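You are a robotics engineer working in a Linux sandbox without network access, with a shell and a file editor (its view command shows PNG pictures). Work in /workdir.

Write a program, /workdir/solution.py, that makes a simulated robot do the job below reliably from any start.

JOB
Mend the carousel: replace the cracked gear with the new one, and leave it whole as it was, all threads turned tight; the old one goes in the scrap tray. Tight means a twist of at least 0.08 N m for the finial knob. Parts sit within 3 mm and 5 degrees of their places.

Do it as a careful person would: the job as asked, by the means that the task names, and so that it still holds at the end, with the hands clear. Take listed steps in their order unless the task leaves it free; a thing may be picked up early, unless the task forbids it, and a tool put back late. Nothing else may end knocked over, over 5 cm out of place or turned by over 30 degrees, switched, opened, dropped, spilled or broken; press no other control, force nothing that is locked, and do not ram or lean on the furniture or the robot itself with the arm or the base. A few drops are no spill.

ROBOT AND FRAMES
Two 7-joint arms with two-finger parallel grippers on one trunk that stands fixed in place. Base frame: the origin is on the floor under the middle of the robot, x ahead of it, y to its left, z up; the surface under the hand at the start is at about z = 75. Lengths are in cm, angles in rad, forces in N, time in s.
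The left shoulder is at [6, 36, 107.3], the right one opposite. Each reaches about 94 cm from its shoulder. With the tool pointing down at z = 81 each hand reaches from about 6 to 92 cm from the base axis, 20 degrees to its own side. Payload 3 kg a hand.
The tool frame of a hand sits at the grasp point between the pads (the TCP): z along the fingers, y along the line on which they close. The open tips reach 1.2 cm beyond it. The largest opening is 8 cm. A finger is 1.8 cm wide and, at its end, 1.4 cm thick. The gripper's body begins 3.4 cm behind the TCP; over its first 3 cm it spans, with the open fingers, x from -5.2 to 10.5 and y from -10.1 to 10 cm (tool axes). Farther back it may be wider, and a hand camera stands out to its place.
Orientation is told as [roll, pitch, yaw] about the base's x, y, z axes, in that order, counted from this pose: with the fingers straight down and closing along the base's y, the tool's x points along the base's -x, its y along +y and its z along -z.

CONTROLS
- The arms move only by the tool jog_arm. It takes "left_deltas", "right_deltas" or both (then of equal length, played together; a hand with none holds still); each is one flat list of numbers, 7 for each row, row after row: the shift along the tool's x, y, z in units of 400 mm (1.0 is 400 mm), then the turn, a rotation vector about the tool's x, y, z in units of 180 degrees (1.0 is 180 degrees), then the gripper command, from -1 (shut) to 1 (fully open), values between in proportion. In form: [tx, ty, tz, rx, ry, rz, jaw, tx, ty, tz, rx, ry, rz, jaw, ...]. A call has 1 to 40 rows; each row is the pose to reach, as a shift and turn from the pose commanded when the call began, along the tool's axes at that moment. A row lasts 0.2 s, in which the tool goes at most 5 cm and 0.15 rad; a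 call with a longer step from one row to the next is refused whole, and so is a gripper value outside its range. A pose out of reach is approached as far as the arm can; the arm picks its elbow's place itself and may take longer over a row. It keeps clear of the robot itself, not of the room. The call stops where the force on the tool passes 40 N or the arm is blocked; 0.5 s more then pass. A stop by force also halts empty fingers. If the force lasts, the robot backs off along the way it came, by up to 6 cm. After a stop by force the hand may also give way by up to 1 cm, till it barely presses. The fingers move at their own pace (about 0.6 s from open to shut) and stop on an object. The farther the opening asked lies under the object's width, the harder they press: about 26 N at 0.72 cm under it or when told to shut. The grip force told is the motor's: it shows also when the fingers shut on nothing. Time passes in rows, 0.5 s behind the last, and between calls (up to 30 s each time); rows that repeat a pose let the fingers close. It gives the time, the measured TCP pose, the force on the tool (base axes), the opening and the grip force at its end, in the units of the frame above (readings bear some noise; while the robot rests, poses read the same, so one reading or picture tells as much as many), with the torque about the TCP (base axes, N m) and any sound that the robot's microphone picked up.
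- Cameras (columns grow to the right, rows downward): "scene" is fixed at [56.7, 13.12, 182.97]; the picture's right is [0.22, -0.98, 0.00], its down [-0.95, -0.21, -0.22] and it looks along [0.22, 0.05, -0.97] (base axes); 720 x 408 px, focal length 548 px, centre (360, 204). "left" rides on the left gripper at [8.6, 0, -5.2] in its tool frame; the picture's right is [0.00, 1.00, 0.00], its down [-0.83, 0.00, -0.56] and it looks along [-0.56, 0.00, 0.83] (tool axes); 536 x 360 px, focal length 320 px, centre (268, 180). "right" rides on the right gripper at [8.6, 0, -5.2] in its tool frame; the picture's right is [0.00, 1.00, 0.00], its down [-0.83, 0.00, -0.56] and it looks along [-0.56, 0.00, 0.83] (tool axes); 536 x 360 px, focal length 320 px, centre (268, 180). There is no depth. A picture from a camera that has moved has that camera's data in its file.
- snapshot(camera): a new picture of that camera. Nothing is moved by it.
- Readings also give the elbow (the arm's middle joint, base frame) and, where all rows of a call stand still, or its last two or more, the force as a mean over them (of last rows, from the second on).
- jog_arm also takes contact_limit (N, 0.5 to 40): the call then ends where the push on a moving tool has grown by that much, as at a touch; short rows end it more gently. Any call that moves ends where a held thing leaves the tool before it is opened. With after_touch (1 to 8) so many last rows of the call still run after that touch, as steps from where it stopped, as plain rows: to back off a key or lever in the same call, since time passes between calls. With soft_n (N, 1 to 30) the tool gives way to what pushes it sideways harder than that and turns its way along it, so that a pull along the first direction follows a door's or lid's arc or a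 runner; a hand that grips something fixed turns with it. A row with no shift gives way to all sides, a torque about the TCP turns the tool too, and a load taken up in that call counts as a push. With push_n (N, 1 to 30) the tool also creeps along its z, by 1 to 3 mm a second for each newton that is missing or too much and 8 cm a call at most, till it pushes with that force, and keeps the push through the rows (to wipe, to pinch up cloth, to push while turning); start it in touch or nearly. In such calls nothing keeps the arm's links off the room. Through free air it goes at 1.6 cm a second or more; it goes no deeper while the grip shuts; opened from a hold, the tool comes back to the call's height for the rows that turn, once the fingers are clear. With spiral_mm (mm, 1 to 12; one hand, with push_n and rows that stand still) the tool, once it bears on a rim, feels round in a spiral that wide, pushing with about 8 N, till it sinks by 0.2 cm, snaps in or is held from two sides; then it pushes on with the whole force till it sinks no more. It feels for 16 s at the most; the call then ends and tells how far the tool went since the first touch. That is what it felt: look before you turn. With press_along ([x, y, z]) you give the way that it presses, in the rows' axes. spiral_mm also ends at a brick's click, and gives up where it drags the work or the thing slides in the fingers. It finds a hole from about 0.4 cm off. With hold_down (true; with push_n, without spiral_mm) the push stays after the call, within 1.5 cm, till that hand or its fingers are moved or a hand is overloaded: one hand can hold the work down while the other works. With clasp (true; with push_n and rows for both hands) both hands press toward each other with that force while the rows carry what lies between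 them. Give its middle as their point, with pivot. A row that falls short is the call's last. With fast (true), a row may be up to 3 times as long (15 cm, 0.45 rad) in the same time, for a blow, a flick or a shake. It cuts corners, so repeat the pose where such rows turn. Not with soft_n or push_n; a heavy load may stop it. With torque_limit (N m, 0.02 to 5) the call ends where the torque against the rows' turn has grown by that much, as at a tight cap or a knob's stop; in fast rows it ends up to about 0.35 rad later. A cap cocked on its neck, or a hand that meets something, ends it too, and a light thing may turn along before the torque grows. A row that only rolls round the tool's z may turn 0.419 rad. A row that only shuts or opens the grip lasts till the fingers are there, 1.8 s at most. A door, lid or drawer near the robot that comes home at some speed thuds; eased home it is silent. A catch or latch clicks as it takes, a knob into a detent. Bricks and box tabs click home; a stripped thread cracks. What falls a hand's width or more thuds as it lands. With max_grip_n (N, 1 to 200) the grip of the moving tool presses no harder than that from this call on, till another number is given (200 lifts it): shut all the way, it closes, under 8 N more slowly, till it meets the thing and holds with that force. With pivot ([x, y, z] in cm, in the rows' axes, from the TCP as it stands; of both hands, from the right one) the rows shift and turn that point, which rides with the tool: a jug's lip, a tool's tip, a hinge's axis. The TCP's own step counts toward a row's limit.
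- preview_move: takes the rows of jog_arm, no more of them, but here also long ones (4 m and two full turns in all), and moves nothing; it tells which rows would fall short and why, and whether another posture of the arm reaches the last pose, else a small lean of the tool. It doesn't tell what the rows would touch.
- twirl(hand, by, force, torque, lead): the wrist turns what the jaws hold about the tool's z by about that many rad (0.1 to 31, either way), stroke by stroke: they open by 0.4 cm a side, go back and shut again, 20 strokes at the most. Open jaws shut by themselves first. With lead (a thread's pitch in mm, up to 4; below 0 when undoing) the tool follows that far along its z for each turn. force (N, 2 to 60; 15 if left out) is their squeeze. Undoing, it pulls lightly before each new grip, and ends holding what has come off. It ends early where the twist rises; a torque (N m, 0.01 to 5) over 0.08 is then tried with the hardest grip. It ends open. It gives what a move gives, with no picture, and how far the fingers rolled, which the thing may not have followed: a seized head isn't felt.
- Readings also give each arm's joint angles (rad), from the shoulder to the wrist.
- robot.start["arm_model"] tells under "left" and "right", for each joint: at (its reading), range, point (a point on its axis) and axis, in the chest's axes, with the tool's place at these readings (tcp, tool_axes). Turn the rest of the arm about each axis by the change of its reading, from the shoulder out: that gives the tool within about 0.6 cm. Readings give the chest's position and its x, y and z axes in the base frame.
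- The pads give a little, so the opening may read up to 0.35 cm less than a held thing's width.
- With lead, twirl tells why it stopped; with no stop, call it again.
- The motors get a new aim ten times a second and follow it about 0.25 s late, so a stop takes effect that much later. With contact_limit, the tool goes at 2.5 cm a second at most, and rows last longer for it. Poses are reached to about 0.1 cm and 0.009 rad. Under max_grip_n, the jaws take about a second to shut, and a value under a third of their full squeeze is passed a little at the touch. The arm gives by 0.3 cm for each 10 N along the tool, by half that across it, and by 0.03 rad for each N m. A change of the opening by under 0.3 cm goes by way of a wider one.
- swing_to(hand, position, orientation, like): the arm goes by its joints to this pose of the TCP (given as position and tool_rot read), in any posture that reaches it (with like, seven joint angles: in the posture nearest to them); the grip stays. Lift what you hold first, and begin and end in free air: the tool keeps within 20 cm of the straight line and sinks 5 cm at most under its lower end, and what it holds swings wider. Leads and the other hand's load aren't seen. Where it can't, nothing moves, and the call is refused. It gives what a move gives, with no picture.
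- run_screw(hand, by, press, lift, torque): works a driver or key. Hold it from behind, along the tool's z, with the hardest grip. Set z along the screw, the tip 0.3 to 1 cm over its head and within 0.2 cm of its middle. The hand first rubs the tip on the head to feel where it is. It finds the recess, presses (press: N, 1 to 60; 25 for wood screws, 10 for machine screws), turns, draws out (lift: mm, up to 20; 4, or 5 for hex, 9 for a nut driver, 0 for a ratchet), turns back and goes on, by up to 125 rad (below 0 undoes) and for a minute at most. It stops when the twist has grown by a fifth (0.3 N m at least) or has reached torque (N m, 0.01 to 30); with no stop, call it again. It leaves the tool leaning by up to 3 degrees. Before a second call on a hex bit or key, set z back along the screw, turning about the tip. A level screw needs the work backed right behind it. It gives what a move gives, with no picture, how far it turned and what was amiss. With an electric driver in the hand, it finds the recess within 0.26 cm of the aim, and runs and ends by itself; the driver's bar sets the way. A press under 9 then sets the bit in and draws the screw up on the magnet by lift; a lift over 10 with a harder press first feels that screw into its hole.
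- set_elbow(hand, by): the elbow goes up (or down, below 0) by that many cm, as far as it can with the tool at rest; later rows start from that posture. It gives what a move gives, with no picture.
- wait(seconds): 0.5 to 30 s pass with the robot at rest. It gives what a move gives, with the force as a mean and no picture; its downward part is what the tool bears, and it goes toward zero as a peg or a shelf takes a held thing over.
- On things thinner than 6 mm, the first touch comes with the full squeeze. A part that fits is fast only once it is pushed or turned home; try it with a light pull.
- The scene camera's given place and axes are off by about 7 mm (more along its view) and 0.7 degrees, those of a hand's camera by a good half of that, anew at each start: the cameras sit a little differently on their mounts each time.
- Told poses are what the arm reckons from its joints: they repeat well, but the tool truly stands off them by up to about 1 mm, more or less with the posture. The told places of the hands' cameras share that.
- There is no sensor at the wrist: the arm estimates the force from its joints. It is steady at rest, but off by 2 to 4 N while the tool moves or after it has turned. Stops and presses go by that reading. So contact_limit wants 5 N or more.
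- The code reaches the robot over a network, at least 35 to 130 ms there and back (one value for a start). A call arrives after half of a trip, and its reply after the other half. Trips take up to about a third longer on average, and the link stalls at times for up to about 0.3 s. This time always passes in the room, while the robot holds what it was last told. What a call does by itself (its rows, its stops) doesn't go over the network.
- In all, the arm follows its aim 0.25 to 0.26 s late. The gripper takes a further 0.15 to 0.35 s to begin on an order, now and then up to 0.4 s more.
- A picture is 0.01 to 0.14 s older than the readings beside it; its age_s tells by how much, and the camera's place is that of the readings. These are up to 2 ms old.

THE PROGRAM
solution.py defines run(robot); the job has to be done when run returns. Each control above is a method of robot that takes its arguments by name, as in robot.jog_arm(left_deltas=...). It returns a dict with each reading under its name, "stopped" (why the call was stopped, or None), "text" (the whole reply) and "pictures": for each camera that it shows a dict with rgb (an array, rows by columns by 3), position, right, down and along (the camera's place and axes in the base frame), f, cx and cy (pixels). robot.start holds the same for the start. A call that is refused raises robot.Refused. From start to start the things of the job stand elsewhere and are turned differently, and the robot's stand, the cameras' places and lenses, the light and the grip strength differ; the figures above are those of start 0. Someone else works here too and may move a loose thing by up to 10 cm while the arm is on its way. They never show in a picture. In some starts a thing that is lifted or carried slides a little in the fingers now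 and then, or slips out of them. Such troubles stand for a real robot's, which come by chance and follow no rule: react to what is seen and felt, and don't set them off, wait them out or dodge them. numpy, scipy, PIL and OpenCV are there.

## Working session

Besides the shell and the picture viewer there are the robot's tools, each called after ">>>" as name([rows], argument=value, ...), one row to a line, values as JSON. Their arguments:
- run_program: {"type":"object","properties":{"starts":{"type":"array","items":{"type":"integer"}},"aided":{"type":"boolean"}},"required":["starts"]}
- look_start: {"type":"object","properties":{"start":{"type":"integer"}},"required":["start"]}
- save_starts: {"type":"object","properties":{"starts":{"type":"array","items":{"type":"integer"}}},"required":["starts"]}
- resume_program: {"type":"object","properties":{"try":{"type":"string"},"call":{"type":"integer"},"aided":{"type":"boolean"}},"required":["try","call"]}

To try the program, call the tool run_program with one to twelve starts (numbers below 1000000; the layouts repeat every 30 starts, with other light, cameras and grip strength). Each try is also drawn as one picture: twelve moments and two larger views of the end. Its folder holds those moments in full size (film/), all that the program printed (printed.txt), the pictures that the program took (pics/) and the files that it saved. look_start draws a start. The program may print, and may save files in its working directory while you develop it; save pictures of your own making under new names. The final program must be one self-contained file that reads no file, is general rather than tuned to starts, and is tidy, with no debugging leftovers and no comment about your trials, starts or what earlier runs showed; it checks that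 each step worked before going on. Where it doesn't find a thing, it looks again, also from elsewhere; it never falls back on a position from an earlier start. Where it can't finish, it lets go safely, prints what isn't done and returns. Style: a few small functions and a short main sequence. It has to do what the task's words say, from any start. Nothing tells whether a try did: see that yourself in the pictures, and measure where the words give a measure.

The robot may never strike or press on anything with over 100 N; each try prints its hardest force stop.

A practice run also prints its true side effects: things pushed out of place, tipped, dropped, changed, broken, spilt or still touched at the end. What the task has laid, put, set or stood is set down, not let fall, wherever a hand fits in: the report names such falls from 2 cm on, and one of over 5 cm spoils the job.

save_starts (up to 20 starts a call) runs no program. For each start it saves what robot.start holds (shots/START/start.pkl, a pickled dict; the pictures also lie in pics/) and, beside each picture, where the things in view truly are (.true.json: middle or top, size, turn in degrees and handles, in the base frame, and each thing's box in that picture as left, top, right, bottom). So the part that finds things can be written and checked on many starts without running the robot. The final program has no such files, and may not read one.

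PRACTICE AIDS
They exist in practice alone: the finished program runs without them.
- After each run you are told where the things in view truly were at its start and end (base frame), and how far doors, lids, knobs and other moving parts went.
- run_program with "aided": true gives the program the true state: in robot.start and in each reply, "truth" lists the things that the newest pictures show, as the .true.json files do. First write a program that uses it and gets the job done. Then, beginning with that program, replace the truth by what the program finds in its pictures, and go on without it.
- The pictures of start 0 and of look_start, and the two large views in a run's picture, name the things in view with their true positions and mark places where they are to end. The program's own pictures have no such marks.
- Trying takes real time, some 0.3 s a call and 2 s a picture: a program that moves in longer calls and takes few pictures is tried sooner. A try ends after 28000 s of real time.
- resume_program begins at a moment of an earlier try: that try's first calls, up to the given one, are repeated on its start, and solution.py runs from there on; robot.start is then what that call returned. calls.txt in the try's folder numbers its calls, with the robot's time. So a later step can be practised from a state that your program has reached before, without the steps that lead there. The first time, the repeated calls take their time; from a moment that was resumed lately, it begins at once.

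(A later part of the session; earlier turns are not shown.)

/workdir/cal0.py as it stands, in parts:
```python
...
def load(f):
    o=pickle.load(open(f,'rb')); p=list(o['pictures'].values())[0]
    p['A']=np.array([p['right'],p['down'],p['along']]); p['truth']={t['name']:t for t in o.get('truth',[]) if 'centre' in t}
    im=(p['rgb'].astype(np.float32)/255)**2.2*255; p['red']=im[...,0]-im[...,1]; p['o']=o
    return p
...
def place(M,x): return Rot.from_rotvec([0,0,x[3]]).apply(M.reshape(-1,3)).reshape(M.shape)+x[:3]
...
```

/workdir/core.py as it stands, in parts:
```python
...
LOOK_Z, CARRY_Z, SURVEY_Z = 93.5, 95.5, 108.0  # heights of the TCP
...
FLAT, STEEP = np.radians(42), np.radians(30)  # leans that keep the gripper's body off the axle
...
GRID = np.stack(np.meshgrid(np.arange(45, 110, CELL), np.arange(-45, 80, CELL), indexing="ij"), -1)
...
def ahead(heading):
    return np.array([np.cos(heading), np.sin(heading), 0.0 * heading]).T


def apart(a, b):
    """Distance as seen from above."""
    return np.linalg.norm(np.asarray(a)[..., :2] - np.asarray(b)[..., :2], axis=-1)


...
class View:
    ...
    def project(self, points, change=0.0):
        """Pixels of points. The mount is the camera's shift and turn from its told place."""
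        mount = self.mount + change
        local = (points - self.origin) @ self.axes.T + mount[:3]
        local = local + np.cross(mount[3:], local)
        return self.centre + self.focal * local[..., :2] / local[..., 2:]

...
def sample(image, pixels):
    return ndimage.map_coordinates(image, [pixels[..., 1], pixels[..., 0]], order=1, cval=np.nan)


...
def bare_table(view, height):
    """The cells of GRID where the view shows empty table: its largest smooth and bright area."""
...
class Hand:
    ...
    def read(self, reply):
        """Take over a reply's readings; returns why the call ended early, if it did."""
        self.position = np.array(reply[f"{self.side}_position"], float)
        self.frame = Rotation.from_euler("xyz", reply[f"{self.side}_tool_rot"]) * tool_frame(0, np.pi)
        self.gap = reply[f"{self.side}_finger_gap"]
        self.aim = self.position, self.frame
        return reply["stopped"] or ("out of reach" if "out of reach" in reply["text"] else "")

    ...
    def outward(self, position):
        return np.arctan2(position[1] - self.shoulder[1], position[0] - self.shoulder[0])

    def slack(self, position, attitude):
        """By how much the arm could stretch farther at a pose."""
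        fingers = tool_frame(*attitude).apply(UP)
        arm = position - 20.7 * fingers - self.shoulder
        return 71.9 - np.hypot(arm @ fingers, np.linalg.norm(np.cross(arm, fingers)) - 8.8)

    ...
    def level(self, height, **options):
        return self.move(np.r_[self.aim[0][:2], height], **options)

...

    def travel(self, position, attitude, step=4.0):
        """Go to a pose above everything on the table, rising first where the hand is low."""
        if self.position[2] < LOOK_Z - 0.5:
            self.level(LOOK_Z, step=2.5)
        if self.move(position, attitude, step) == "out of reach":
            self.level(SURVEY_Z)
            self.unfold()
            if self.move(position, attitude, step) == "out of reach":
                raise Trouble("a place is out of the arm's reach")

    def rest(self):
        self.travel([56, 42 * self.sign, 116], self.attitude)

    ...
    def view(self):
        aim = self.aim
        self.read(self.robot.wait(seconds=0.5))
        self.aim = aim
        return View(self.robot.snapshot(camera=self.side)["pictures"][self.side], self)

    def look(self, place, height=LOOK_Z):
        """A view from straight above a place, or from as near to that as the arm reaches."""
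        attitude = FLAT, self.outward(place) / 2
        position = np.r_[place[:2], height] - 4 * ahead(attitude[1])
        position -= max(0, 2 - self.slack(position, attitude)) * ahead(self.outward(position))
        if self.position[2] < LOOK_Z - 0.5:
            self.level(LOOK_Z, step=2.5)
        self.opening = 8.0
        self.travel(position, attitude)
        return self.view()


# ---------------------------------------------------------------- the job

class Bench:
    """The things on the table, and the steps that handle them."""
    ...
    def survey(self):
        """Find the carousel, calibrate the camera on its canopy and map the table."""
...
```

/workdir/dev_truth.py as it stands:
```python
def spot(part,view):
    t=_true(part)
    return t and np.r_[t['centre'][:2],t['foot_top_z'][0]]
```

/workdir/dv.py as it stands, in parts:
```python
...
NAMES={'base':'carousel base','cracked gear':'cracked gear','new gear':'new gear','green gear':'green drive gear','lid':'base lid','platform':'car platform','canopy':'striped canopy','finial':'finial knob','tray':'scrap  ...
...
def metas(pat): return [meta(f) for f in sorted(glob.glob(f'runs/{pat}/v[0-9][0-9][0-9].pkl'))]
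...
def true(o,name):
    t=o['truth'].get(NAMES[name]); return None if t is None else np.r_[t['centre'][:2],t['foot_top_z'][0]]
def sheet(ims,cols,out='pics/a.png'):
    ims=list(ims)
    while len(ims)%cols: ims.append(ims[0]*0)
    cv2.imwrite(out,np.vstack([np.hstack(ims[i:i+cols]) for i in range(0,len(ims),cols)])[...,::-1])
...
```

View /workdir/start0/pics/000_scene.png

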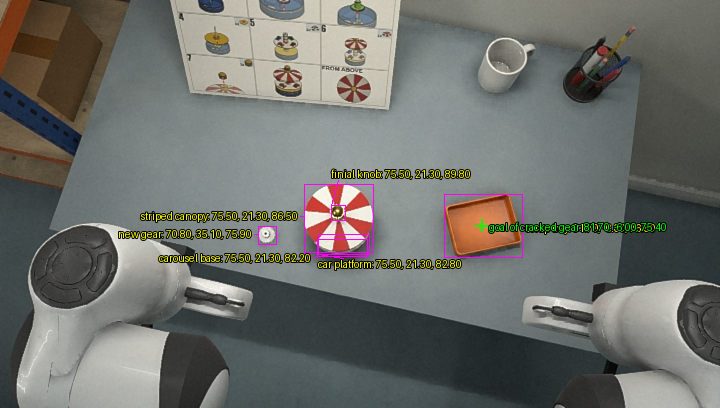

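```bash
cd /workdir && cat > t3.py <<'E'
from dv import *
for d in sorted(glob.glob('runs/'+sys.argv[1])):
    last={}
    for o in metas(d[5:]):
        for n in NAMES:
            t=true(o,n); p=o['things'][n][0]
            if t is None or p is None: continue
            e=apart(t,p)
            if e>1 and t[2]<89 and not (o['part']==n and ('carry' in o['who'] or 'set_down' in o['who'] or o['who'].startswith('view<put_on'))) and abs(e-last.get(n,0))>.3: print(o['tag'],o['who'],n,t,p); last[n]=e
E
python t3.py '02[034]_start*'; for s in 0 27 15 2; do echo == $s; grep -E "^#[0-9]+ t.* l move<travel" runs/024_start$s/printed.txt | tr -s ' ' | sed 's/.* p\[/p[/; s/F\[.* q\[/q[/' | cut -c1-80 | awk 'NR>10' | paste - - ; done
```

```text
023_0#104 view<carry<set_down<take_off cracked gear [76.  18.5 76. ] [75.97 21.19 76.02]
023_0#180 view<look new gear [75.7 16.7 75. ] [76.47 19.1  94.53]
023_27#104 view<carry<set_down<take_off cracked gear [68.3 23.4 76. ] [67.81 26.05 75.99]
023_27#127 view<look<locate<swap_gears green gear [84.9 10.  75. ] [83.   11.   74.99]
024_0#154 view<carry<set_down<take_off cracked gear [75.1 18.7 76. ] [75.58 21.32 76.05]
024_15#163 view<look<locate<grasp cracked gear [79.4 26.8 76. ] [77.72 28.89 76.03]
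024_15#257 view<grasp<put_on<refit green gear [81.1 51.7 75. ] [85.08 42.47 75.03]
024_19#165 view<look<locate<grasp cracked gear [77.2  6.3 76. ] [79.33  7.83 75.95]
024_2#163 view<look<locate<grasp cracked gear [66.2  5.2 76. ] [68.76  5.16 76.03]
024_27#154 view<carry<set_down<take_off cracked gear [68.1 23.4 76. ] [67.76 25.99 76.02]
024_27#286 view<grasp<put_on<refit lid [70.5 11.2 75. ] [65.51  9.47 75.02]
024_29#163 view<look<locate<grasp cracked gear [76.7  8.4 76. ] [76.15 11.06 76.  ]
024_8#165 view<look<locate<grasp cracked gear [72.6  0.4 76. ] [75.24  0.69 75.91]
== 0
p[73.08 21.7 93.5 ] q[ 0.4 0.8 -0.1 1.3 -0.1 1.4 -0.6] 	p[71.54 21.7 93.51] q[ 0.4 0.5 -0.3 1.9 -1.6 -0.1 -1.5] 
p[75.49 21.27 93.44] q[-0.4 0.9 0.9 1.5 -0.7 1.1 -3.1] 	p[77.21 28.51 95.53] q[-0.1 0.6 0.2 1.5 -0.2 1.1 -0.3] 
p[78.97 36.03 95.51] q[-0.4 0.8 0.5 1.4 -0.4 1.1 -2.4] 	p[71.56 21.85 93.54] q[-0.1 0.5 0.2 2. -1.7 0. -1.6] 
p[75.42 21.31 93.43] q[-0.1 0.5 0.2 1.9 -1.4 0.1 -1.7] 	p[89.27 7.92 95.57] q[ 0.1 1. 0.4 1. -1. 0.6 -2.1] 
p[71.75 21.79 93.48] q[ 0. 0.5 0.1 2. -1.6 0. -1.6] 	p[75.47 21.31 93.51] q[ 0. 0.5 0.1 1.9 -1.4 0.1 -1.7] 
p[91.27 30.58 95.44] q[-0.5 1.1 0.7 1.3 -0.8 0.4 -3.1] 	p[71.72 21.82 93.5 ] q[ 0.3 0.5 -0.3 2. -1.5 -0.1 -1.6] 
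p[75.48 21.49 93.44] q[ 0.2 0.5 -0.1 1.9 -1.3 0. -1.7] 	p[70.87 6.1 95.52] q[ 0.3 0.5 0.1 1.9 -1.2 0. -2. ] 
p[71.66 21.73 93.5 ] q[ 0.4 0.5 -0.4 2. -1.5 -0.2 -1.5] 	p[75.51 21.35 93.47] q[ 0.3 0.5 -0.2 1.9 -1.2 0. -1.8] 
p[75.26 41.5 95.47] q[-0.2 0.5 0. 2. -1.1 -0.1 -2.2] 	p[77.82 -4.95 93.54] q[ 0.4 0.8 0.2 1.4 -1. 0.3 -2.1] 
p[71.83 21.78 93.51] q[ 0.4 0.5 -0.3 1.9 -1.5 -0.1 -1.5] 	p[71.84 21.84 93.46] q[ 0.4 0.5 -0.3 1.9 -1.5 -0.1 -1.5] 
p[71.18 19.29 93.47] q[ 0.4 0.5 -0.3 1.9 -1.6 -0.1 -1.5] 	p[71.27 19.32 93.45] q[ 0.4 0.5 -0.3 2. -1.5 -0.1 -1.5] 
p[75.08 18.82 93.5 ] q[ 0.3 0.5 -0. 1.8 -0.7 0.6 -1.7] 	p[81.58 -5.88 95.44] q[ 0.2 1. 0.5 1.1 -0.6 0.6 -2.9] 
p[77.8 -4.97 93.53] q[ 0.4 0.8 0.1 1.4 -0.8 0.3 -2.2] 	p[66.82 35.15 93.47] q[ 0.7 0.5 -0.9 2.3 -1. -0.5 -2. ] 
p[71.81 21.8 93.52] q[ 0.5 0.5 -0.5 2. -1.1 -0.2 -1.9] 	p[66.9 35.27 93.53] q[ 0.7 0.5 -0.9 2.3 -1.1 -0.5 -2. ] 
p[70.78 35.25 93.47] q[ 0.4 0.7 -0.6 1.6 -2.4 -0.6 -0.6] 	p[71.46 32.44 95.48] q[ 0.3 0.6 -0.4 1.5 -2.8 -0.6 -0. ] ['left hand out of reac
== 27
p[65.41 26.24 93.48] q[-0.3 0.6 0.6 1.7 -0.5 1.3 -0.3] 	p[63.9 26.18 93.53] q[-0.6 0.3 0.6 2.2 -2.1 0.1 -1.2] 
p[67.73 26. 93.42] q[-0.7 0.6 1. 1.9 -0.6 1. -3.1] 	p[72.82 20.65 95.52] q[-0.1 0.6 0.3 1.6 -0.2 1. -0.5] 
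p[78.06 14.97 95.53] q[-0.2 0.9 0.7 1.2 -0.6 1.2 -2.9] 	p[63.79 26.36 93.56] q[-0.2 0.3 0.3 2.2 -2.2 0. -1. ] 
p[67.58 25.94 93.51] q[-0.1 0.3 0.2 2.1 -1.9 0.1 -1.3] 	p[76.79 39.45 95.56] q[-0.2 0.5 0.1 1.9 -1.3 0.3 -1.6] 
p[63.88 26.3 93.61] q[-0.1 0.3 0.2 2.1 -2.2 0. -1. ] 	p[67.62 26.03 93.46] q[-0. 0.3 0. 2.1 -1.9 0. -1.2] 
p[65.92 47.27 95.43] q[ 0. 0.3 -0.1 2. -0.9 1. -1.1] 	p[63.81 26.33 93.49] q[-0. 0.3 0.1 2.1 -2.3 -0. -0.9] 
p[67.64 25.94 93.49] q[ 0.1 0.3 -0.1 2.1 -1.9 -0. -1.2] 	p[65.28 9.47 95.39] q[ 0.5 0.3 0. 2. -1.2 0.7 -1.2] 
p[63.82 26.32 93.48] q[ 0.1 0.3 0. 2.1 -2.4 -0. -0.8] 	p[67.67 25.99 93.48] q[ 0.2 0.4 -0.2 2. -1.9 -0. -1.1] 
p[84.32 25.34 95.42] q[ 0.4 0.8 -0.2 1.3 -0.8 0.9 -1.5] 	p[74.55 -0.88 93.69] q[ 0.4 0.7 0.1 1.6 -1.1 0.2 -2. ] 
p[63.74 26.25 93.46] q[ 0.1 0.3 -0. 2.1 -2.4 -0. -0.8] 	p[63.87 26.18 93.47] q[ 0.1 0.3 -0. 2.1 -2.3 -0. -0.8] 
p[64.03 23.7 93.49] q[ 0.2 0.3 -0.1 2.1 -2.3 -0. -0.9] 	p[63.91 23.65 93.47] q[ 0.2 0.3 -0.1 2.1 -2.3 -0. -0.9] 
p[67.71 23.14 93.5 ] q[ 0.5 0.3 -0.2 2.1 -0.7 0.6 -1.5] 	p[78.19 -1.84 95.41] q[ 0.2 0.8 0.4 1.4 -0.5 0.5 -2.9] 
p[74.39 -0.98 93.53] q[ 0.5 0.7 -0.1 1.7 -0.8 0.1 -2.1] 	p[81.7 18.54 93.6 ] q[ 0.1 0.7 0. 1.7 -0.7 0.1 -2.4] 
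p[63.95 26.33 93.52] q[ 0.9 0.4 -0.9 2.4 -0.7 -0.4 -2.3] 	p[81.67 18.6 93.54] q[ 0.1 0.7 0. 1.7 -0.8 0.1 -2.3] 
p[85.5 18. 93.48] q[ 0.3 0.8 -0. 1.3 -0.5 0.7 -2.1] 	p[67.72 23.12 95.46] q[ 0.4 0.3 -0.2 2.1 -0.7 0.6 -1.5] 
p[63.83 23.57 93.48] q[ 0.2 0.3 -0.1 2.1 -2.3 -0. -0.8] 	p[63.78 26.26 93.56] q[ 0.1 0.3 -0.1 2.1 -2.4 -0. -0.8] 
p[80.55 25.7 93.52] q[ 0.5 1. -0.8 1.2 -2. -0.6 -0.6] 	p[81.3 25.67 93.48] q[ 0.5 1. -0.6 0.9 -2.8 -0.6 0.3] ['left hand out of reach, 
p[84.49 25.27 93.44] q[ 0.4 0.8 -0.3 1.3 -0.7 0.8 -1.5] 	p[67.61 25.88 95.46] q[ 0.5 0.3 -0.5 2.1 -1.8 -0.1 -1.2] 
p[63.85 26.3 93.55] q[ 0.1 0.3 -0. 2.1 -2.4 -0. -0.8] 	p[61.59 10.29 93.5 ] q[ 0.4 0.3 -0.1 2.1 -1.9 0. -1.2] 
p[65.37 9.44 93.45] q[ 0.6 0.4 -0.1 2. -1.1 0.6 -1.2] 	p[61.69 10.35 93.49] q[ 0.5 0.3 -0.2 2.1 -1.9 0. -1.1] 
p[66.61 11.98 93.51] q[ 0.5 0.4 -0.3 2. -1.7 -0. -1.3] 	p[70.26 11.2 93.49] q[ 0.3 0.6 -0.2 1.7 -1.9 -0.4 -1.4] 
p[67.54 25.98 95.32] q[ 0.3 0.3 -0.3 2.1 -1.7 -0. -1.3] 	p[ 68.07 37.94 108.08] q[-0.6 0. 0.5 2.3 0.1 0.1 -3.2] ['heard: thud']
p[ 68.14 2.91 107.87] q[-0. 0.3 0.5 1.9 -0.9 0.3 -2.2] 	p[ 56.12 3.12 108.03] q[-0.1 -0.1 0.6 2.3 -0.8 0.2 -2.2] 
p[ 56.03 38. 107.96] q[ 0.2 -0.3 -0.3 2.7 -0.4 0. -2.9] 	p[ 56.1 41.92 115.97] q[ 0.3 -0.5 -0.4 2.6 -0.3 0.3 -3. ] 
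== 15
p[75.21 28.88 93.5 ] q[ 0.5 0.9 -0.6 1.2 0.2 1.4 -0.8] 	p[73.61 28.96 93.46] q[ 0.3 0.5 -0.4 2.1 -0.9 -0.2 -2.2] 
p[77.6 28.73 93.54] q[-0.4 0.8 0.6 1.4 -0.5 1.1 -3.2] 	p[73.35 34.87 95.52] q[-0. 0.5 0.1 1.7 -0. 1. -0.7] 
p[69.04 41. 95.52] q[-0.5 0.4 0.5 1.9 -0.2 0.9 -3.3] 	p[73.55 29.05 93.49] q[ 0.3 0.5 -0.3 2.1 -0.6 -0.2 -2.5] 
p[77.67 28.81 93.55] q[ 0.2 0.5 -0.2 2. -0.6 -0.1 -2.4] 	p[70.83 14.08 95.56] q[ 0.3 0.4 -0.1 2.1 -0.8 -0.1 -2.4] 
p[73.68 29.02 93.46] q[ 0.3 0.5 -0.3 2.1 -0.7 -0.2 -2.4] 	p[77.58 28.79 93.44] q[ 0.2 0.5 -0.2 2. -0.7 -0.1 -2.4] 
p[70.88 57.85 95.46] q[-0.4 0.4 -0.1 2.1 -0.7 -0.1 -2.5] 	p[73.76 29.06 93.59] q[ 0.3 0.5 -0.3 2.1 -0.7 -0.2 -2.4] 
p[77.61 28.94 93.67] q[ 0.2 0.5 -0.2 2. -0.6 -0.1 -2.5] 	p[70.32 -3.96 95.46] q[ 0.4 0.6 0.1 1.8 -0.6 0. -2.6] 
p[73.73 29.01 93.61] q[ 0.3 0.5 -0.3 2.1 -0.8 -0.2 -2.3] 	p[77.57 28.93 93.5 ] q[ 0.2 0.5 -0.2 1.9 -0.7 -0.1 -2.3] 
p[84.83 42.52 95.6 ] q[ 0. 0.7 -0.1 1.6 -0.6 0.1 -2.3] 	p[79.92 6.28 93.4 ] q[ 0.3 0.7 -0. 1.6 -0.8 0.1 -2.2] 
p[73.79 29.05 93.5 ] q[ 0.3 0.5 -0.3 2. -1. -0.2 -2.1] 	p[73.85 29.25 93.39] q[ 0.3 0.5 -0.3 2. -1. -0.2 -2.1] 
p[75.29 27.14 93.44] q[ 0.2 0.5 -0.2 2. -1. -0.1 -2.1] 	p[75.43 27.2 93.48] q[ 0.2 0.5 -0.2 2. -1. -0.1 -2.1] 
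p[79.43 26.79 93.49] q[ 0.5 0.8 -0.4 1.3 -0.3 1.1 -1.4] 	p[83.55 5.47 95.49] q[ 0.2 0.8 0.2 1.3 -0.3 0.5 -3. ] 
p[79.89 6.24 93.53] q[ 0.4 0.7 -0.1 1.6 -0.6 0.1 -2.4] 	p[74.18 46.31 93.54] q[-0.3 0.5 0. 2.1 -0.8 -0.2 -2.5] 
p[73.82 29.27 93.51] q[ 0.3 0.5 -0.3 2.1 -0.7 -0.2 -2.4] 	p[74.38 46.03 93.51] q[-0.3 0.5 0. 2. -0.9 -0.2 -2.4] 
p[78.13 46.49 93.51] q[-0.6 0.6 0.4 1.8 -0.7 0.3 -2.7] 	p[79.38 26.83 95.56] q[ 0.1 0.8 0.1 1.3 -0.7 1.2 -1.2] 
p[75.34 27.15 93.45] q[-0.1 0.5 0. 1.9 -1.4 -0. -1.8] 	p[73.89 29.28 93.51] q[-0. 0.5 -0. 1.9 -1.6 -0.1 -1.6] 
p[81.04 42.18 93.5 ] q[-0.5 0.7 0.3 1.8 -1.1 0. -2.3] 	p[84.89 42.57 93.52] q[-0.2 0.7 0.1 1.6 -1.1 0.2 -2. ] 
p[81.1 42.37 93.5 ] q[-0.5 0.7 0.3 1.8 -1.1 0. -2.3] 	p[77.15 51.17 93.63] q[-0.6 0.6 0.3 1.9 -1. -0. -2.4] 
p[81.06 51.6 93.48] q[-0.1 0.7 -0.1 1.6 -0.9 0.6 -1.5] 	p[77.73 28.95 95.5 ] q[-0.1 0.5 0.1 1.9 -1.1 0. -2.1] 
p[ 68. 37.89 107.91] q[-1. 0. 1. 2.3 -0. 0. -3.2] ['heard: thud']	p[ 68.15 3.07 107.98] q[-0.3 0.4 0.8 1.9 -1.1 0.4 -2.1] 
p[ 56.13 3.16 108.03] q[-0.4 -0.1 0.9 2.3 -0.7 0.2 -2.2] 	p[ 56.03 37.88 107.95] q[ 0.1 -0.3 -0.2 2.7 -0.1 0. -3.1] 
p[ 55.97 42. 115.98] q[ 0.2 -0.5 -0.3 2.6 -0.1 0.3 -3.2] 	
== 2
p[66.61 6. 93.55] q[ 0.4 0.7 0.2 1.3 -0.3 1.4 -0.4] 	p[65.03 6.19 93.41] q[ 0.3 0.4 0.1 2. -1.6 0.1 -1.4] 
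p[68.83 5.32 93.47] q[-0.2 0.8 0.8 1.5 -0.6 1.1 -3.1] 	p[67.18 12.68 95.44] q[ 0.2 0.4 0.2 1.8 -0.1 0.9 -0.6] 
p[65.5 20.04 95.53] q[-0.3 0.4 0.6 1.9 -0.3 0.9 -3.2] 	p[64.99 6.43 93.56] q[ 0.9 0.5 -0.6 2. -1.4 -0.1 -1.5] 
p[68.75 5.25 93.48] q[ 0.8 0.5 -0.4 1.9 -1.1 0.1 -1.6] 	p[78.84 17.86 95.48] q[ 0.6 0.6 -0.4 1.7 -0.8 0.4 -1.7] 
p[64.98 6.09 93.51] q[ 0.9 0.5 -0.6 2. -1.4 -0.1 -1.5] 	p[68.74 5.27 93.42] q[ 0.8 0.5 -0.4 1.9 -1.1 0.1 -1.6] 
p[73.22 30.91 95.48] q[ 0.6 0.4 -0.5 2. -1. 0.2 -1.6] 	p[64.99 6.18 93.49] q[ 0.8 0.5 -0.5 2. -1.4 -0.1 -1.5] 
p[68.64 5.16 93.45] q[ 0.8 0.5 -0.4 1.9 -1.1 0.2 -1.6] 	p[65.44 41.8 95.55] q[ 0.7 0.4 -0.6 2.1 -0.7 0.8 -1.2] 
p[64.93 6.18 93.35] q[ 0.8 0.4 -0.5 2. -1.5 -0.1 -1.4] 	p[68.69 5.12 93.51] q[ 0.7 0.5 -0.3 1.9 -1.1 0.2 -1.6] 
p[ 63.97 -24.42 95.44] q[ 0.5 0.9 0.4 1.4 -0.8 0.2 -2.6] 	p[ 69.99 -13.43 93.46] q[ 0.6 0.8 -0. 1.5 -0.9 0.3 -2. ] 
p[65.07 5.88 93.51] q[ 0.9 0.5 -0.5 2. -1.4 -0.1 -1.5] 	p[65.03 5.88 93.51] q[ 0.8 0.5 -0.5 2. -1.4 -0.1 -1.5] 
p[62.4 5.9 93.57] q[ 1. 0.5 -0.7 2. -1.7 -0.1 -1.2] 	p[62.24 5.82 93.47] q[ 1. 0.5 -0.7 2. -1.6 -0.1 -1.2] 
p[66.07 4.83 93.44] q[ 0.9 0.5 -0.3 1.8 -0.5 0.8 -1.4] 	p[ 73.61 -14.55 95.54] q[ 0.5 0.9 0.2 1.2 -0.4 0.5 -2.8] 
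p[ 70.02 -13.42 93.5 ] q[ 0.8 0.8 -0.2 1.5 -0.6 0.2 -2.2] 	p[77.23 4.84 93.55] q[ 0.5 0.7 -0.2 1.7 -0.6 0. -2.3] 
p[ 56.12 41.97 116.08] q[ 0.2 -0.5 -0.4 2.6 0.2 0.3 -3.6] 	
```

```bash
cd /workdir && python -c "
import pickle,numpy as np
s=pickle.load(open('shots/0/start.pkl','rb'))
import pprint; pprint.pprint(s['arm_model']['left'],width=200)
print(s.keys())"; cat t2.py
```

```text
{'at': [0.02635, -0.14835, -0.04328, 2.16072, -0.00698, 1.12888, -0.01379],
 'axis': [[0.0, 0.0, -1.0], [0.0263, 0.9997, 0.0], [0.1478, -0.0039, -0.989], [-0.0165, 0.9998, -0.0064], [-0.904, -0.0122, 0.4274], [-0.0135, 0.9999, -0.0001], [-0.0003, 0.0001, 1.0]],
 'point': [[6.0, 36.0, 0.0], [6.0, 36.0, 0.0], [1.33, 36.12, 31.25], [9.49, 36.27, 32.47], [47.73, 36.84, 23.52], [47.73, 36.84, 23.52], [56.53, 36.96, 12.82]],
 'range': [[-2.86234, 2.86234], [-1.72788, 1.72788], [-2.86234, 2.86234], [0.10472, 3.03687], [-2.86234, 2.86234], [-0.57596, 3.12414], [-3.64774, 2.07694]],
 'slides': [False, False, False, False, False, False, False],
 'tcp': [56.53, 36.96, 2.82],
 'tool_axes': [[-1.0, 0.0002, -0.0003], [0.0002, 1.0, -0.0001], [0.0003, -0.0001, -1.0]]}
dict_keys(['stopped', 'text', 'time', 'left_position', 'left_tool_rot', 'left_ft_force', 'left_ft_torque', 'left_finger_gap', 'left_grasp_force', 'left_joint angles', 'left_elbow', 'right_position', 'right_tool_rot', 'right_ft_force', 'right_ft_torque', 'right_finger_gap', 'right_grasp_force', 'right_joint angles', 'right_elbow', 'chest position', 'chest axes', 'pictures', 'arm_model'])
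from dv import *
import time
P=parts()
for o in metas(sys.argv[1]):
    if o['part'] and o['part']!='tray' and true(o,o['part']) is not None:
        p=P[o['part']]; v=view(o); t=true(o,p.name); p.position=t+[.08,.04,0]
        if p.name=='canopy': p.yaw=stripe_yaw(p,v)
        t0=time.time(); r=fit(p,[v]); print(o['tag'],o['who'][5:25],p.name,(r[0][:2]-t[:2]),'%.2f'%r[2],'%.2f'%(time.time()-t0))
```

```bash
cd /workdir && for s in 15 27; do echo == $s; grep -v "^ *$" runs/024_start$s/printed.txt | grep -B32 "carousel is" | tr -s ' ' | sed 's/ q\[[^]]*\]//; s/the force on the tool changed.*//' | cut -c1-190; done; echo == 1;  grep -v "^ *$" runs/024_start1/printed.txt | grep -B9 "carousel is" | tr -s ' ' | sed 's/ q\[[^]]*\]//' | cut -c1-250
```

```text
== 15
#253 snap view<look<locate<grasp green gear true [85.0, 42.5] foot 75.0 y13 t0 | base true [77.7, 29.0] foot 75.0 y-6 t0
 fit green gear [85.08 42.47 75.03] d [ 0.08 -0.03 0. ] ang [19.8 0. 0. ] share 1.00 err [ 0.08 -0.03]
#254 t419.2 l move<travel<grasp<put_on p[84.89 42.57 93.52] F[ 2.3 -0.3 -2.5] gap 3.15 g0.0 
#255 t421.4 l move<grasp<put_on<refit p[84.87 42.42 80.95] F[ 0.7 3.3 -2.9] gap 3.15 g0.0 
#257 snap view<grasp<put_on<refit green gear true [81.1, 51.7] foot 75.0 y16 t0 | base true [77.7, 29.0] foot 75.0 y-6 t0
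 fit green gear [85.08 42.47 75.03] d [-0. -0. 0.] ang [19.8 0. 0. ] share 0.00 err [ 3.98 -9.23]
#258 t425.5 l move<level<look<locate p[84.96 42.37 93.47] F[ 1.8 0.9 -3.8] gap 3.15 g0.1 
#259 t427.6 l move<travel<look<locate p[81.1 42.37 93.5 ] F[ 0.8 3.4 -3.7] gap 7.99 g0.1 
#261 snap view<look<locate<grasp green gear true [81.1, 51.7] foot 75.0 y16 t0 | base true [77.7, 29.0] foot 75.0 y-6 t0
#262 t430.3 l move<travel<look<locate p[77.15 51.17 93.63] F[ 1.4 0.4 -3.7] gap 7.99 g0.1 
#264 snap view<look<locate<grasp green gear true [81.1, 51.7] foot 75.0 y16 t0 | base true [77.7, 29.0] foot 75.0 y-6 t0
 fit green gear [81.2 51.7 75.03] d [ 0.1 -0. 0. ] ang [19.8 0. 0. ] share 1.00 err [ 0.1 -0. ]
#265 t435.1 l move<travel<grasp<put_on p[81.06 51.6 93.48] F[ 2.9 2.7 -2.4] gap 3.15 g0.1 
#266 t437.2 l move<grasp<put_on<refit p[81.11 51.47 80.96] F[ 2.3 0. -2.3] gap 3.15 g0.1 
#268 snap view<grasp<put_on<refit green gear true [81.1, 51.7] foot 75.0 y16 t0 | base true [77.7, 29.0] foot 75.0 y-6 t0
 fit green gear [81.18 51.69 75.03] d [-0.03 -0. 0. ] ang [19.8 0. 0. ] share 0.83 err [ 0.08 -0.01]
#269 t441.3 l move<grasp<put_on<refit p[81.11 51.59 77.63] F[-1.4 0.4 1. ] gap 3.15 g0.1 
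#270 t442.8 l jaws<grasp<put_on<refit p[81.1 51.59 77.61] F[-2.3 0. 0.7] gap 1.72 g25.0 
#271 t446.1 l move<level<carry<put_on p[81.06 51.49 95.52] F[-1.8 2.6 1.4] gap 1.72 g25.4 
#272 t448.7 l move<travel<carry<put_on p[77.73 28.95 95.5 ] F[-2.3 0.4 0.3] gap 1.72 g25.4 
#274 snap view<carry<put_on<refit green gear true [77.7, 29.1] foot 92.3 y-44 t1 | base true [77.7, 29.0] foot 75.0 y-6 t0
 fit green gear [77.97 29.1 92.92] d [0.13 0.17 0. ] ang [-36.9 0. 0. ] share 0.84 err [0.27 0. ]
#275 t451.4 l move<put_on<refit p[77.68 28.89 92.6 ] F[-1.8 -2. 1.1] gap 1.72 g24.9 
#276 t452.8 l move<settle<put_on<refit p[77.66 28.93 92.22] F[-1. 1.2 -0.6] gap 1.72 g24.5 
#277 t453.8 l move<settle<put_on<refit p[77.65 28.93 92.22] F[-1.1 0.3 -1. ] gap 1.72 g25.0 
#278 t454.8 l move<settle<put_on<refit p[77.63 28.82 92.22] F[-1.6 1.8 -0.8] gap 1.72 g24.5 
#279 t455.8 l move<settle<put_on<refit p[77.69 28.88 92.15] F[-1. 4. -1.7] gap 1.72 g24.7 
#281 snap view<put_on<refit green gear true [77.7, 28.9] foot 89.0 y-44 t1 | base true [77.7, 29.0] foot 75.0 y-6 t0
#282 t459.9 l move<press<put_on<refit p[77.69 28.9 91.19] F[-1.5 -2.2 2.3] gap 1.72 g24.8 
#283 t463.5 l move<press<put_on<refit p[77.69 28.89 85.71] F[ 2. -0.7 -1.1] gap 1.72 g24.4 
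#284 t466.9 l move<press<put_on<refit p[77.69 28.89 80.27] F[0.7 1.8 3.7] gap 1.72 g25.0 
#285 t468.6 l move<press<put_on<refit p[77.66 28.88 80.28] F[-0.4 -0.4 -0.7] gap 1.72 g24.9 STOP stopped in row 5 (left hand): 
The carousel is not mended: the green gear does not go home.
== 27
#277 t438.5 l move<travel<look<locate p[63.85 26.3 93.55] F[1. 2.7 1.2] gap 7.99 g0.0 
#279 snap view<look<locate<refit base true [67.8, 26.0] foot 75.0 y-42 t0 | base true [67.8, 26.0] foot 75.0 y-42 t0
 fit base [67.85 25.9 75.02] d [ 0.05 -0.1 0. ] ang [0. 0. 0.] share 0.78 err [ 0.05 -0.1 ]
#280 t441.8 l move<travel<look<locate p[61.59 10.29 93.5 ] F[2.3 1.3 1.5] gap 7.99 g0.2 
#282 snap view<look<locate<grasp lid true [65.6, 9.6] foot 75.0 y-13 t0 | base true [67.8, 26.0] foot 75.0 y-42 t0
 fit lid [65.51 9.47 75.02] d [-0.09 -0.13 0. ] ang [28.5 0. 0. ] share 1.00 err [-0.09 -0.13]
#283 t445.4 l move<travel<grasp<put_on p[65.37 9.44 93.45] F[-0.9 -0.2 1.3] gap 4.18 g0.0 
#284 t447.4 l move<grasp<put_on<refit p[65.29 9.32 80.87] F[0.9 0.2 1.3] gap 4.18 g0.1 
#286 snap view<grasp<put_on<refit lid true [70.5, 11.2] foot 75.0 y-14 t0 | base true [67.8, 26.0] foot 75.0 y-42 t0
 fit lid [65.57 9.51 75.02] d [0.06 0.04 0. ] ang [28.5 0. 0. ] share 0.17 err [-4.93 -1.69]
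#287 t450.6 l move<level<look<locate p[65.34 9.34 93.46] F[ 2.6 1. -0.4] gap 4.18 g0.0 
#288 t453.3 l move<travel<look<locate p[61.69 10.35 93.49] F[1.7 2.5 0.5] gap 7.99 g0.0 
#290 snap view<look<locate<grasp lid true [70.5, 11.2] foot 75.0 y-14 t0 | base true [67.8, 26.0] foot 75.0 y-42 t0
#291 t455.7 l move<travel<look<locate p[66.61 11.98 93.51] F[-0.2 1.5 -0.7] gap 7.99 g0.0 
#293 snap view<look<locate<grasp lid true [70.5, 11.2] foot 75.0 y-14 t0 | base true [67.8, 26.0] foot 75.0 y-42 t0
 fit lid [70.38 11.04 75.02] d [-0.12 -0.16 0. ] ang [28.5 0. 0. ] share 1.00 err [-0.12 -0.16]
#294 t459.1 l move<travel<grasp<put_on p[70.26 11.2 93.49] F[0.7 1.8 0.5] gap 4.18 g0.0 
#295 t461.3 l move<grasp<put_on<refit p[70.26 11.1 80.8 ] F[1.2 1.4 2.6] gap 4.18 g0.1 
#297 snap view<grasp<put_on<refit lid true [70.5, 11.2] foot 75.0 y-14 t0 | base true [67.8, 26.0] foot 75.0 y-42 t0
 fit lid [70.35 11.1 75.02] d [-0.03 0.06 0. ] ang [28.5 0. 0. ] share 1.00 err [-0.15 -0.1 ]
#298 t465.0 l move<grasp<put_on<refit p[70.16 11.17 77.51] F[ 1.2 1.5 -2.4] gap 4.18 g0.0 
#299 t466.7 l jaws<grasp<put_on<refit p[70.17 11.19 77.5 ] F[ 1. 2. -3.2] gap 2.74 g27.6 
#300 t470.1 l move<level<carry<put_on p[70.18 11.21 95.56] F[ 0.4 3.2 -3.3] gap 2.74 g28.5 
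#301 t471.8 l move<travel<carry<put_on p[67.54 25.98 95.32] F[ 0.5 1.9 -1.9] gap 2.74 g27.6 
#303 snap view<carry<put_on<refit lid true [67.9, 26.0] foot 92.9 y23 t0 | base true [67.8, 26.0] foot 75.0 y-42 t0
 fit lid [67.83 25.87 92.84] d [ 0.09 -0.15 0. ] ang [64.7 0. 0. ] share 1.00 err [-0.07 -0.13]
#304 t475.0 l move<put_on<refit p[67.71 25.88 82.3 ] F[ 0.9 1.9 -1. ] gap 2.74 g28.1 
#305 t476.4 l move<settle<put_on<refit p[67.66 25.88 81.87] F[ 0.6 -0.4 -2.6] gap 2.74 g28.0 
#306 t477.3 l move<settle<put_on<refit p[67.66 25.92 81.84] F[ 0.3 -1.1 -2.7] gap 2.74 g28.1 
#308 snap view<put_on<refit lid true [67.9, 25.9] foot 79.3 y23 t0 | base true [67.8, 26.0] foot 75.0 y-42 t0
#309 t481.4 l move<press<put_on<refit p[67.66 25.9 80.86] F[-1. 1.8 0.3] gap 2.74 g28.2 
#310 t483.8 l move<press<put_on<refit p[67.62 25.98 80.5 ] F[ 1.1 -1. 0.7] gap 2.74 g28.1 STOP stopped in row 9 (left hand): 
The carousel is not mended: the lid does not go home.
== 1
#147 t242.1 l move<travel<grasp<take_off p[84.59 21.82 93.52] F[ 0.5 -1.3 0.4] gap 4.2 g0.1 
#148 t243.8 l move<grasp<take_off p[84.64 21.99 83.36] F[-0.1 0.1 0.9] gap 4.2 g0.1 
#150 snap view<grasp<take_off lid true [84.7, 22.0] foot 77.6 y-121 t0 | base true [84.8, 22.0] foot 75.0 y-121 t0
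 fit lid [84.7 21.92 77.55] d [-0.09 -0.01 0. ] ang [0. 0. 0.] share 1.00 err [-0. -0.08]
#151 t247.6 l move<grasp<take_off p[84.51 21.91 80.04] F[ 0.6 -0.4 1.3] gap 4.2 g0.1 
#152 t249.4 l jaws<grasp<take_off p[84.51 21.92 80.03] F[0.9 0.4 2.4] gap 2.69 g40.6 
#153 t252.3 l move<level<carry<set_down p[84.51 21.99 92.8 ] F[ 0. 0.6 -0.6] gap 0.0 g31.9 STOP stopped in row 12 (left hand): the held thing left the tool 
#154 t253.2 l move<level<travel<carry p[84.52 21.93 93.41] F[-0.3 -0.7 -1.4] gap 0.0 g31.6 
#155 t255.5 l move<travel<carry<set_down p[70.37 28.3 95.53] F[ 1.2 -1.1 0.7] gap 0.0 g31.4 
The carousel is not mended: the lid slipped out of the fingers.
```

```bash
cd /workdir && cp core.py core_v1.py && python - <<'E'
s=open('core.py').read()
old=s[s.index("    def look(self, place"):s.index("# ---------------------------------------------------------------- the job")]
new='''    def attitudes(self, place, lean):
        """Attitudes for work at a place, those first that bend the wrist well away from straight."""
        turns = sorted(np.radians(np.arange(-22.5, 121, 7.5)), key=lambda turn: abs(turn - 0.8))
        return [(lean, self.outward(place) + self.sign * turn) for turn in turns]

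    def look(self, place, height=LOOK_Z):
        """A view from straight above a place, or from as near to that as the arm reaches."""
        poses = [(np.r_[place[:2], height] - 4 * ahead(heading), (lean, heading))
                 for lean, heading in self.attitudes(place, FLAT)]
        position, attitude = max(poses, key=lambda pose: min(self.slack(*pose), 3))
        position -= max(0, 2 - self.slack(position, attitude)) * ahead(self.outward(position))
        self.rise()
        self.opening = 8.0
        self.travel(position, attitude)
        return self.view()


'''
s=s.replace(old,new)
s=s.replace('''    def travel(self, position, attitude, step=4.0):
        """Go to a pose above everything on the table, rising first where the hand is low."""
        if self.position[2] < LOOK_Z - 0.5:
            self.level(LOOK_Z, step=2.5)
''','''    def rise(self):
        if self.position[2] < LOOK_Z - 0.5:
            self.level(LOOK_Z, step=2.5)

    def travel(self, position, attitude, step=4.0):
        """Go to a pose above everything on the table."""
        self.rise()
''')
open('core.py','w').write(s)
E
cat > dev_survey.py <<'E'
def _run(robot):
    b=Bench(robot); b.survey()
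    for p in b.new_gear,b.tray: b.hand.look(p.position)
    b.hand.rest()
E
cat core.py dev.py dev_truth.py dev_survey.py > solution.py
```

```text
(no output)
```

>>> run_program(starts=[0,1,2,3,4,5,6,7,8,9], aided=true)

```text
start 0: the program ran to its end; ended at 62 s after 40 calls; force stops 0; side effects: none; picture: runs/025_start0/film.png
truly, at the start (base frame, cm): carousel base middle [75.5, 21.3, 82.2], turned -57.0 degrees; base lid middle [75.5, 21.3, 78.6], turned -57.0 degrees; car platform middle [75.5, 21.3, 82.8], turned -57.0 degrees; striped canopy middle [75.5, 21.3, 86.5], turned -57.0 degrees; new gear middle [70.8, 35.1, 75.9], turned -169.0 degrees; finial knob middle [75.5, 21.3, 89.8], turned -57.0 degrees; scrap tray top [81.7, -6.0, 75.4], turned -65.0 degrees; scrap tray middle [81.7, -6.0, 76.5], turned -65.0 degrees
truly, at the end (base frame, cm): carousel base middle [75.5, 21.3, 82.2], turned -57.0 degrees; car platform middle [75.5, 21.3, 82.8], turned -57.0 degrees; striped canopy middle [75.5, 21.3, 86.5], turned -57.0 degrees; new gear middle [70.8, 35.1, 75.9], turned -169.0 degrees; finial knob middle [75.5, 21.3, 89.8], turned -57.0 degrees; scrap tray top [81.7, -6.0, 75.4], turned -65.0 degrees

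start 1: the program ran to its end; ended at 63 s after 40 calls; force stops 0; side effects: none; picture: runs/025_start1/film.png
truly, at the start (base frame, cm): carousel base middle [84.8, 22.1, 82.2], turned -122.0 degrees; base lid middle [84.8, 22.1, 78.6], turned -122.0 degrees; car platform middle [84.8, 22.1, 82.8], turned -122.0 degrees; striped canopy middle [84.8, 22.1, 86.5], turned -122.0 degrees; new gear middle [71.6, 44.0, 75.9], turned -139.0 degrees; finial knob middle [84.8, 22.1, 89.8], turned -122.0 degrees; scrap tray top [80.1, -1.4, 75.4], turned -72.0 degrees
truly, at the end (base frame, cm): carousel base middle [84.8, 22.1, 82.2], turned -122.0 degrees; base lid middle [84.8, 22.1, 78.6], turned -122.0 degrees; car platform middle [84.8, 22.1, 82.8], turned -122.0 degrees; striped canopy middle [84.8, 22.1, 86.5], turned -122.0 degrees; new gear middle [71.6, 44.0, 75.9], turned -139.0 degrees; finial knob middle [84.8, 22.1, 89.8], turned -122.0 degrees; scrap tray top [80.1, -1.4, 75.4], turned -72.0 degrees

start 2: the program ran to its end; ended at 70 s after 42 calls; force stops 0; side effects: none; picture: runs/025_start2/film.png
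truly, at the start (base frame, cm): carousel base middle [69.0, 5.4, 82.2], turned -135.0 degrees; base lid middle [69.0, 5.4, 78.6], turned -135.0 degrees; car platform middle [69.0, 5.4, 82.8], turned -135.0 degrees; striped canopy middle [69.0, 5.4, 86.5], turned -135.0 degrees; new gear middle [81.1, 4.2, 75.9], turned -137.0 degrees; finial knob middle [69.0, 5.4, 89.8], turned -135.0 degrees; scrap tray top [73.8, -14.6, 75.4], turned -82.0 degrees; leaflet middle [97.3, 21.9, 88.3], turned -92.0 degrees; scrap tray middle [73.8, -14.6, 76.5], turned -82.0 degrees
truly, at the end (base frame, cm): carousel base middle [69.0, 5.4, 82.2], turned -135.0 degrees; base lid middle [69.0, 5.4, 78.6], turned -135.0 degrees; car platform middle [69.0, 5.4, 82.8], turned -135.0 degrees; striped canopy middle [69.0, 5.4, 86.5], turned -135.0 degrees; new gear middle [81.1, 4.2, 75.9], turned -137.0 degrees; finial knob middle [69.0, 5.4, 89.8], turned -135.0 degrees; scrap tray top [73.8, -14.6, 75.4], turned -82.0 degrees

start 3: the program ran to its end; ended at 70 s after 42 calls; force stops 0; side effects: none; picture: runs/025_start3/film.png
truly, at the start (base frame, cm): carousel base middle [78.9, 9.5, 82.2], turned -71.0 degrees; base lid middle [78.9, 9.5, 78.6], turned -71.0 degrees; car platform middle [78.9, 9.5, 82.8], turned -71.0 degrees; striped canopy middle [78.9, 9.5, 86.5], turned -71.0 degrees; new gear middle [84.3, 31.1, 75.9], turned -112.0 degrees; finial knob middle [78.9, 9.5, 89.8], turned -71.0 degrees; scrap tray top [85.7, -20.1, 75.4], turned -55.0 degrees
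truly, at the end (base frame, cm): carousel base middle [78.9, 9.5, 82.2], turned -71.0 degrees; base lid middle [78.9, 9.5, 78.6], turned -71.0 degrees; car platform middle [78.9, 9.5, 82.8], turned -71.0 degrees; striped canopy middle [78.9, 9.5, 86.5], turned -71.0 degrees; new gear middle [84.3, 31.1, 75.9], turned -112.0 degrees; finial knob middle [78.9, 9.5, 89.8], turned -71.0 degrees; scrap tray top [85.7, -20.1, 75.4], turned -55.0 degrees

start 4: the program ran to its end; ended at 70 s after 42 calls; force stops 0; side effects: none; picture: runs/025_start4/film.png
truly, at the start (base frame, cm): carousel base middle [83.5, 19.8, 82.2], turned -138.0 degrees; base lid middle [83.5, 19.8, 78.6], turned -138.0 degrees; car platform middle [83.5, 19.8, 82.8], turned -138.0 degrees; striped canopy middle [83.5, 19.8, 86.5], turned -138.0 degrees; new gear middle [85.2, 37.2, 75.9], turned -119.0 degrees; finial knob middle [83.5, 19.8, 89.8], turned -138.0 degrees; scrap tray top [70.4, -6.0, 75.4], turned -118.0 degrees; scrap tray middle [70.4, -6.0, 76.5], turned -118.0 degrees
truly, at the end (base frame, cm): carousel base middle [83.5, 19.8, 82.2], turned -138.0 degrees; base lid middle [83.5, 19.8, 78.6], turned -138.0 degrees; car platform middle [83.5, 19.8, 82.8], turned -138.0 degrees; striped canopy middle [83.5, 19.8, 86.5], turned -138.0 degrees; new gear middle [85.2, 37.2, 75.9], turned -119.0 degrees; finial knob middle [83.5, 19.8, 89.8], turned -138.0 degrees; scrap tray top [70.4, -6.0, 75.4], turned -118.0 degrees

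start 5: the program ran to its end; ended at 62 s after 40 calls; force stops 0; side effects: none; picture: runs/025_start5/film.png
truly, at the start (base frame, cm): carousel base middle [78.7, 18.8, 82.2], turned -96.0 degrees; base lid middle [78.7, 18.8, 78.6], turned -96.0 degrees; car platform middle [78.7, 18.8, 82.8], turned -96.0 degrees; striped canopy middle [78.7, 18.8, 86.5], turned -96.0 degrees; new gear middle [73.1, 31.7, 75.9], turned 76.0 degrees; finial knob middle [78.7, 18.8, 89.8], turned -96.0 degrees; scrap tray top [84.5, -1.7, 75.4], turned -73.0 degrees
truly, at the end (base frame, cm): carousel base middle [78.7, 18.8, 82.2], turned -96.0 degrees; base lid middle [78.7, 18.8, 78.6], turned -96.0 degrees; car platform middle [78.7, 18.8, 82.8], turned -96.0 degrees; striped canopy middle [78.7, 18.8, 86.5], turned -96.0 degrees; new gear middle [73.1, 31.7, 75.9], turned 76.0 degrees; finial knob middle [78.7, 18.8, 89.8], turned -96.0 degrees; scrap tray top [84.5, -1.7, 75.4], turned -73.0 degrees

start 6: the program ran to its end; ended at 65 s after 40 calls; force stops 0; side effects: none; picture: runs/025_start6/film.png
truly, at the start (base frame, cm): carousel base middle [80.0, 13.8, 82.2], turned -66.0 degrees; base lid middle [80.0, 13.8, 78.6], turned -66.0 degrees; car platform middle [80.0, 13.8, 82.8], turned -66.0 degrees; striped canopy middle [80.0, 13.8, 86.5], turned -66.0 degrees; new gear middle [69.3, 30.0, 75.9], turned 167.0 degrees; finial knob middle [80.0, 13.8, 89.8], turned -66.0 degrees; scrap tray top [75.1, -12.2, 75.4], turned -115.0 degrees; scrap tray middle [75.1, -12.2, 76.5], turned -115.0 degrees
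truly, at the end (base frame, cm): carousel base middle [80.0, 13.8, 82.2], turned -66.0 degrees; base lid middle [80.0, 13.8, 78.6], turned -66.0 degrees; car platform middle [80.0, 13.8, 82.8], turned -66.0 degrees; striped canopy middle [80.0, 13.8, 86.5], turned -66.0 degrees; new gear middle [69.3, 30.0, 75.9], turned 167.0 degrees; finial knob middle [80.0, 13.8, 89.8], turned -66.0 degrees; scrap tray top [75.1, -12.2, 75.4], turned -115.0 degrees

start 7: the program ran to its end; ended at 62 s after 40 calls; force stops 0; side effects: none; picture: runs/025_start7/film.png
truly, at the start (base frame, cm): carousel base middle [74.7, 20.0, 82.2], turned -97.0 degrees; base lid middle [74.7, 20.0, 78.6], turned -97.0 degrees; car platform middle [74.7, 20.0, 82.8], turned -97.0 degrees; striped canopy middle [74.7, 20.0, 86.5], turned -97.0 degrees; new gear middle [72.7, -1.1, 75.9], turned -72.0 degrees; finial knob middle [74.7, 20.0, 89.8], turned -97.0 degrees; scrap tray top [83.0, 2.0, 75.4], turned 177.0 degrees
truly, at the end (base frame, cm): carousel base middle [74.7, 20.0, 82.2], turned -97.0 degrees; base lid middle [74.7, 20.0, 78.6], turned -97.0 degrees; car platform middle [74.7, 20.0, 82.8], turned -97.0 degrees; striped canopy middle [74.7, 20.0, 86.5], turned -97.0 degrees; new gear middle [72.7, -1.1, 75.9], turned -72.0 degrees; finial knob middle [74.7, 20.0, 89.8], turned -97.0 degrees; scrap tray top [83.0, 2.0, 75.4], turned 177.0 degrees

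start 8: the program ran to its end; ended at 65 s after 42 calls; force stops 0; side effects: none; picture: runs/025_start8/film.png
truly, at the start (base frame, cm): carousel base middle [75.4, 0.6, 82.2], turned -152.0 degrees; base lid middle [75.4, 0.6, 78.6], turned -152.0 degrees; car platform middle [75.4, 0.6, 82.8], turned -152.0 degrees; striped canopy middle [75.4, 0.6, 86.5], turned -152.0 degrees; new gear middle [77.0, 14.1, 75.9], turned 146.0 degrees; finial knob middle [75.4, 0.6, 89.8], turned -152.0 degrees; scrap tray top [74.8, -21.4, 75.4], turned -115.0 degrees; scrap tray middle [74.8, -21.4, 76.5], turned -115.0 degrees
truly, at the end (base frame, cm): carousel base middle [75.4, 0.6, 82.2], turned -152.0 degrees; base lid middle [75.4, 0.6, 78.6], turned -152.0 degrees; car platform middle [75.4, 0.6, 82.8], turned -152.0 degrees; striped canopy middle [75.4, 0.6, 86.5], turned -152.0 degrees; new gear middle [77.0, 14.1, 75.9], turned 146.0 degrees; finial knob middle [75.4, 0.6, 89.8], turned -152.0 degrees; scrap tray top [74.8, -21.4, 75.4], turned -115.0 degrees

start 9: the program ran to its end; ended at 63 s after 40 calls; force stops 0; side effects: none; picture: runs/025_start9/film.png
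truly, at the start (base frame, cm): carousel base middle [68.8, 16.8, 82.2], turned -126.0 degrees; base lid middle [68.8, 16.8, 78.6], turned -126.0 degrees; car platform middle [68.8, 16.8, 82.8], turned -126.0 degrees; striped canopy middle [68.8, 16.8, 86.5], turned -126.0 degrees; new gear middle [74.4, -2.1, 75.9], turned 7.0 degrees; finial knob middle [68.8, 16.8, 89.8], turned -126.0 degrees; scrap tray top [79.3, -14.8, 75.4], turned -115.0 degrees; scrap tray middle [79.3, -14.8, 76.5], turned -115.0 degrees
truly, at the end (base frame, cm): carousel base middle [68.8, 16.8, 82.2], turned -126.0 degrees; base lid middle [68.8, 16.8, 78.6], turned -126.0 degrees; car platform middle [68.8, 16.8, 82.8], turned -126.0 degrees; striped canopy middle [68.8, 16.8, 86.5], turned -126.0 degrees; new gear middle [74.4, -2.1, 75.9], turned 7.0 degrees; finial knob middle [68.8, 16.8, 89.8], turned -126.0 degrees; scrap tray top [79.3, -14.8, 75.4], turned -115.0 degrees
```

```bash
cd /workdir && cat > t4.py <<'E'
from dv import *
ims=[]
for d in sorted(glob.glob('runs/'+sys.argv[1])):
    ms=metas(d[5:])[:4]; vs=[view(o) for o in ms]
    G=np.dstack([GRID,np.full(GRID.shape[:2],75.)])
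    col=np.array([[sample(v.light[...,c],v.project(G)) for c in range(3)] for v in vs])
    im=np.nan_to_num(np.nanmedian(col,0)).transpose(1,2,0)**(1/2.2)*255
    bare=np.any([bare_table(v,75.) for v in vs],0)
    im=cv2.resize(np.uint8(im)[::-1,::-1],None,fx=2,fy=2); b=cv2.resize(np.uint8(bare)[::-1,::-1],None,fx=2,fy=2)
    cv2.drawContours(im,cv2.findContours(b,cv2.RETR_LIST,cv2.CHAIN_APPROX_NONE)[0],-1,(0,255,0),1)
    cv2.putText(im,d[5:],(3,12),0,.4,(255,255,0),1); ims.append(im)
sheet(ims,3)
E
python t4.py '025_start*' 2>/dev/null
```

```text
(no output)
```

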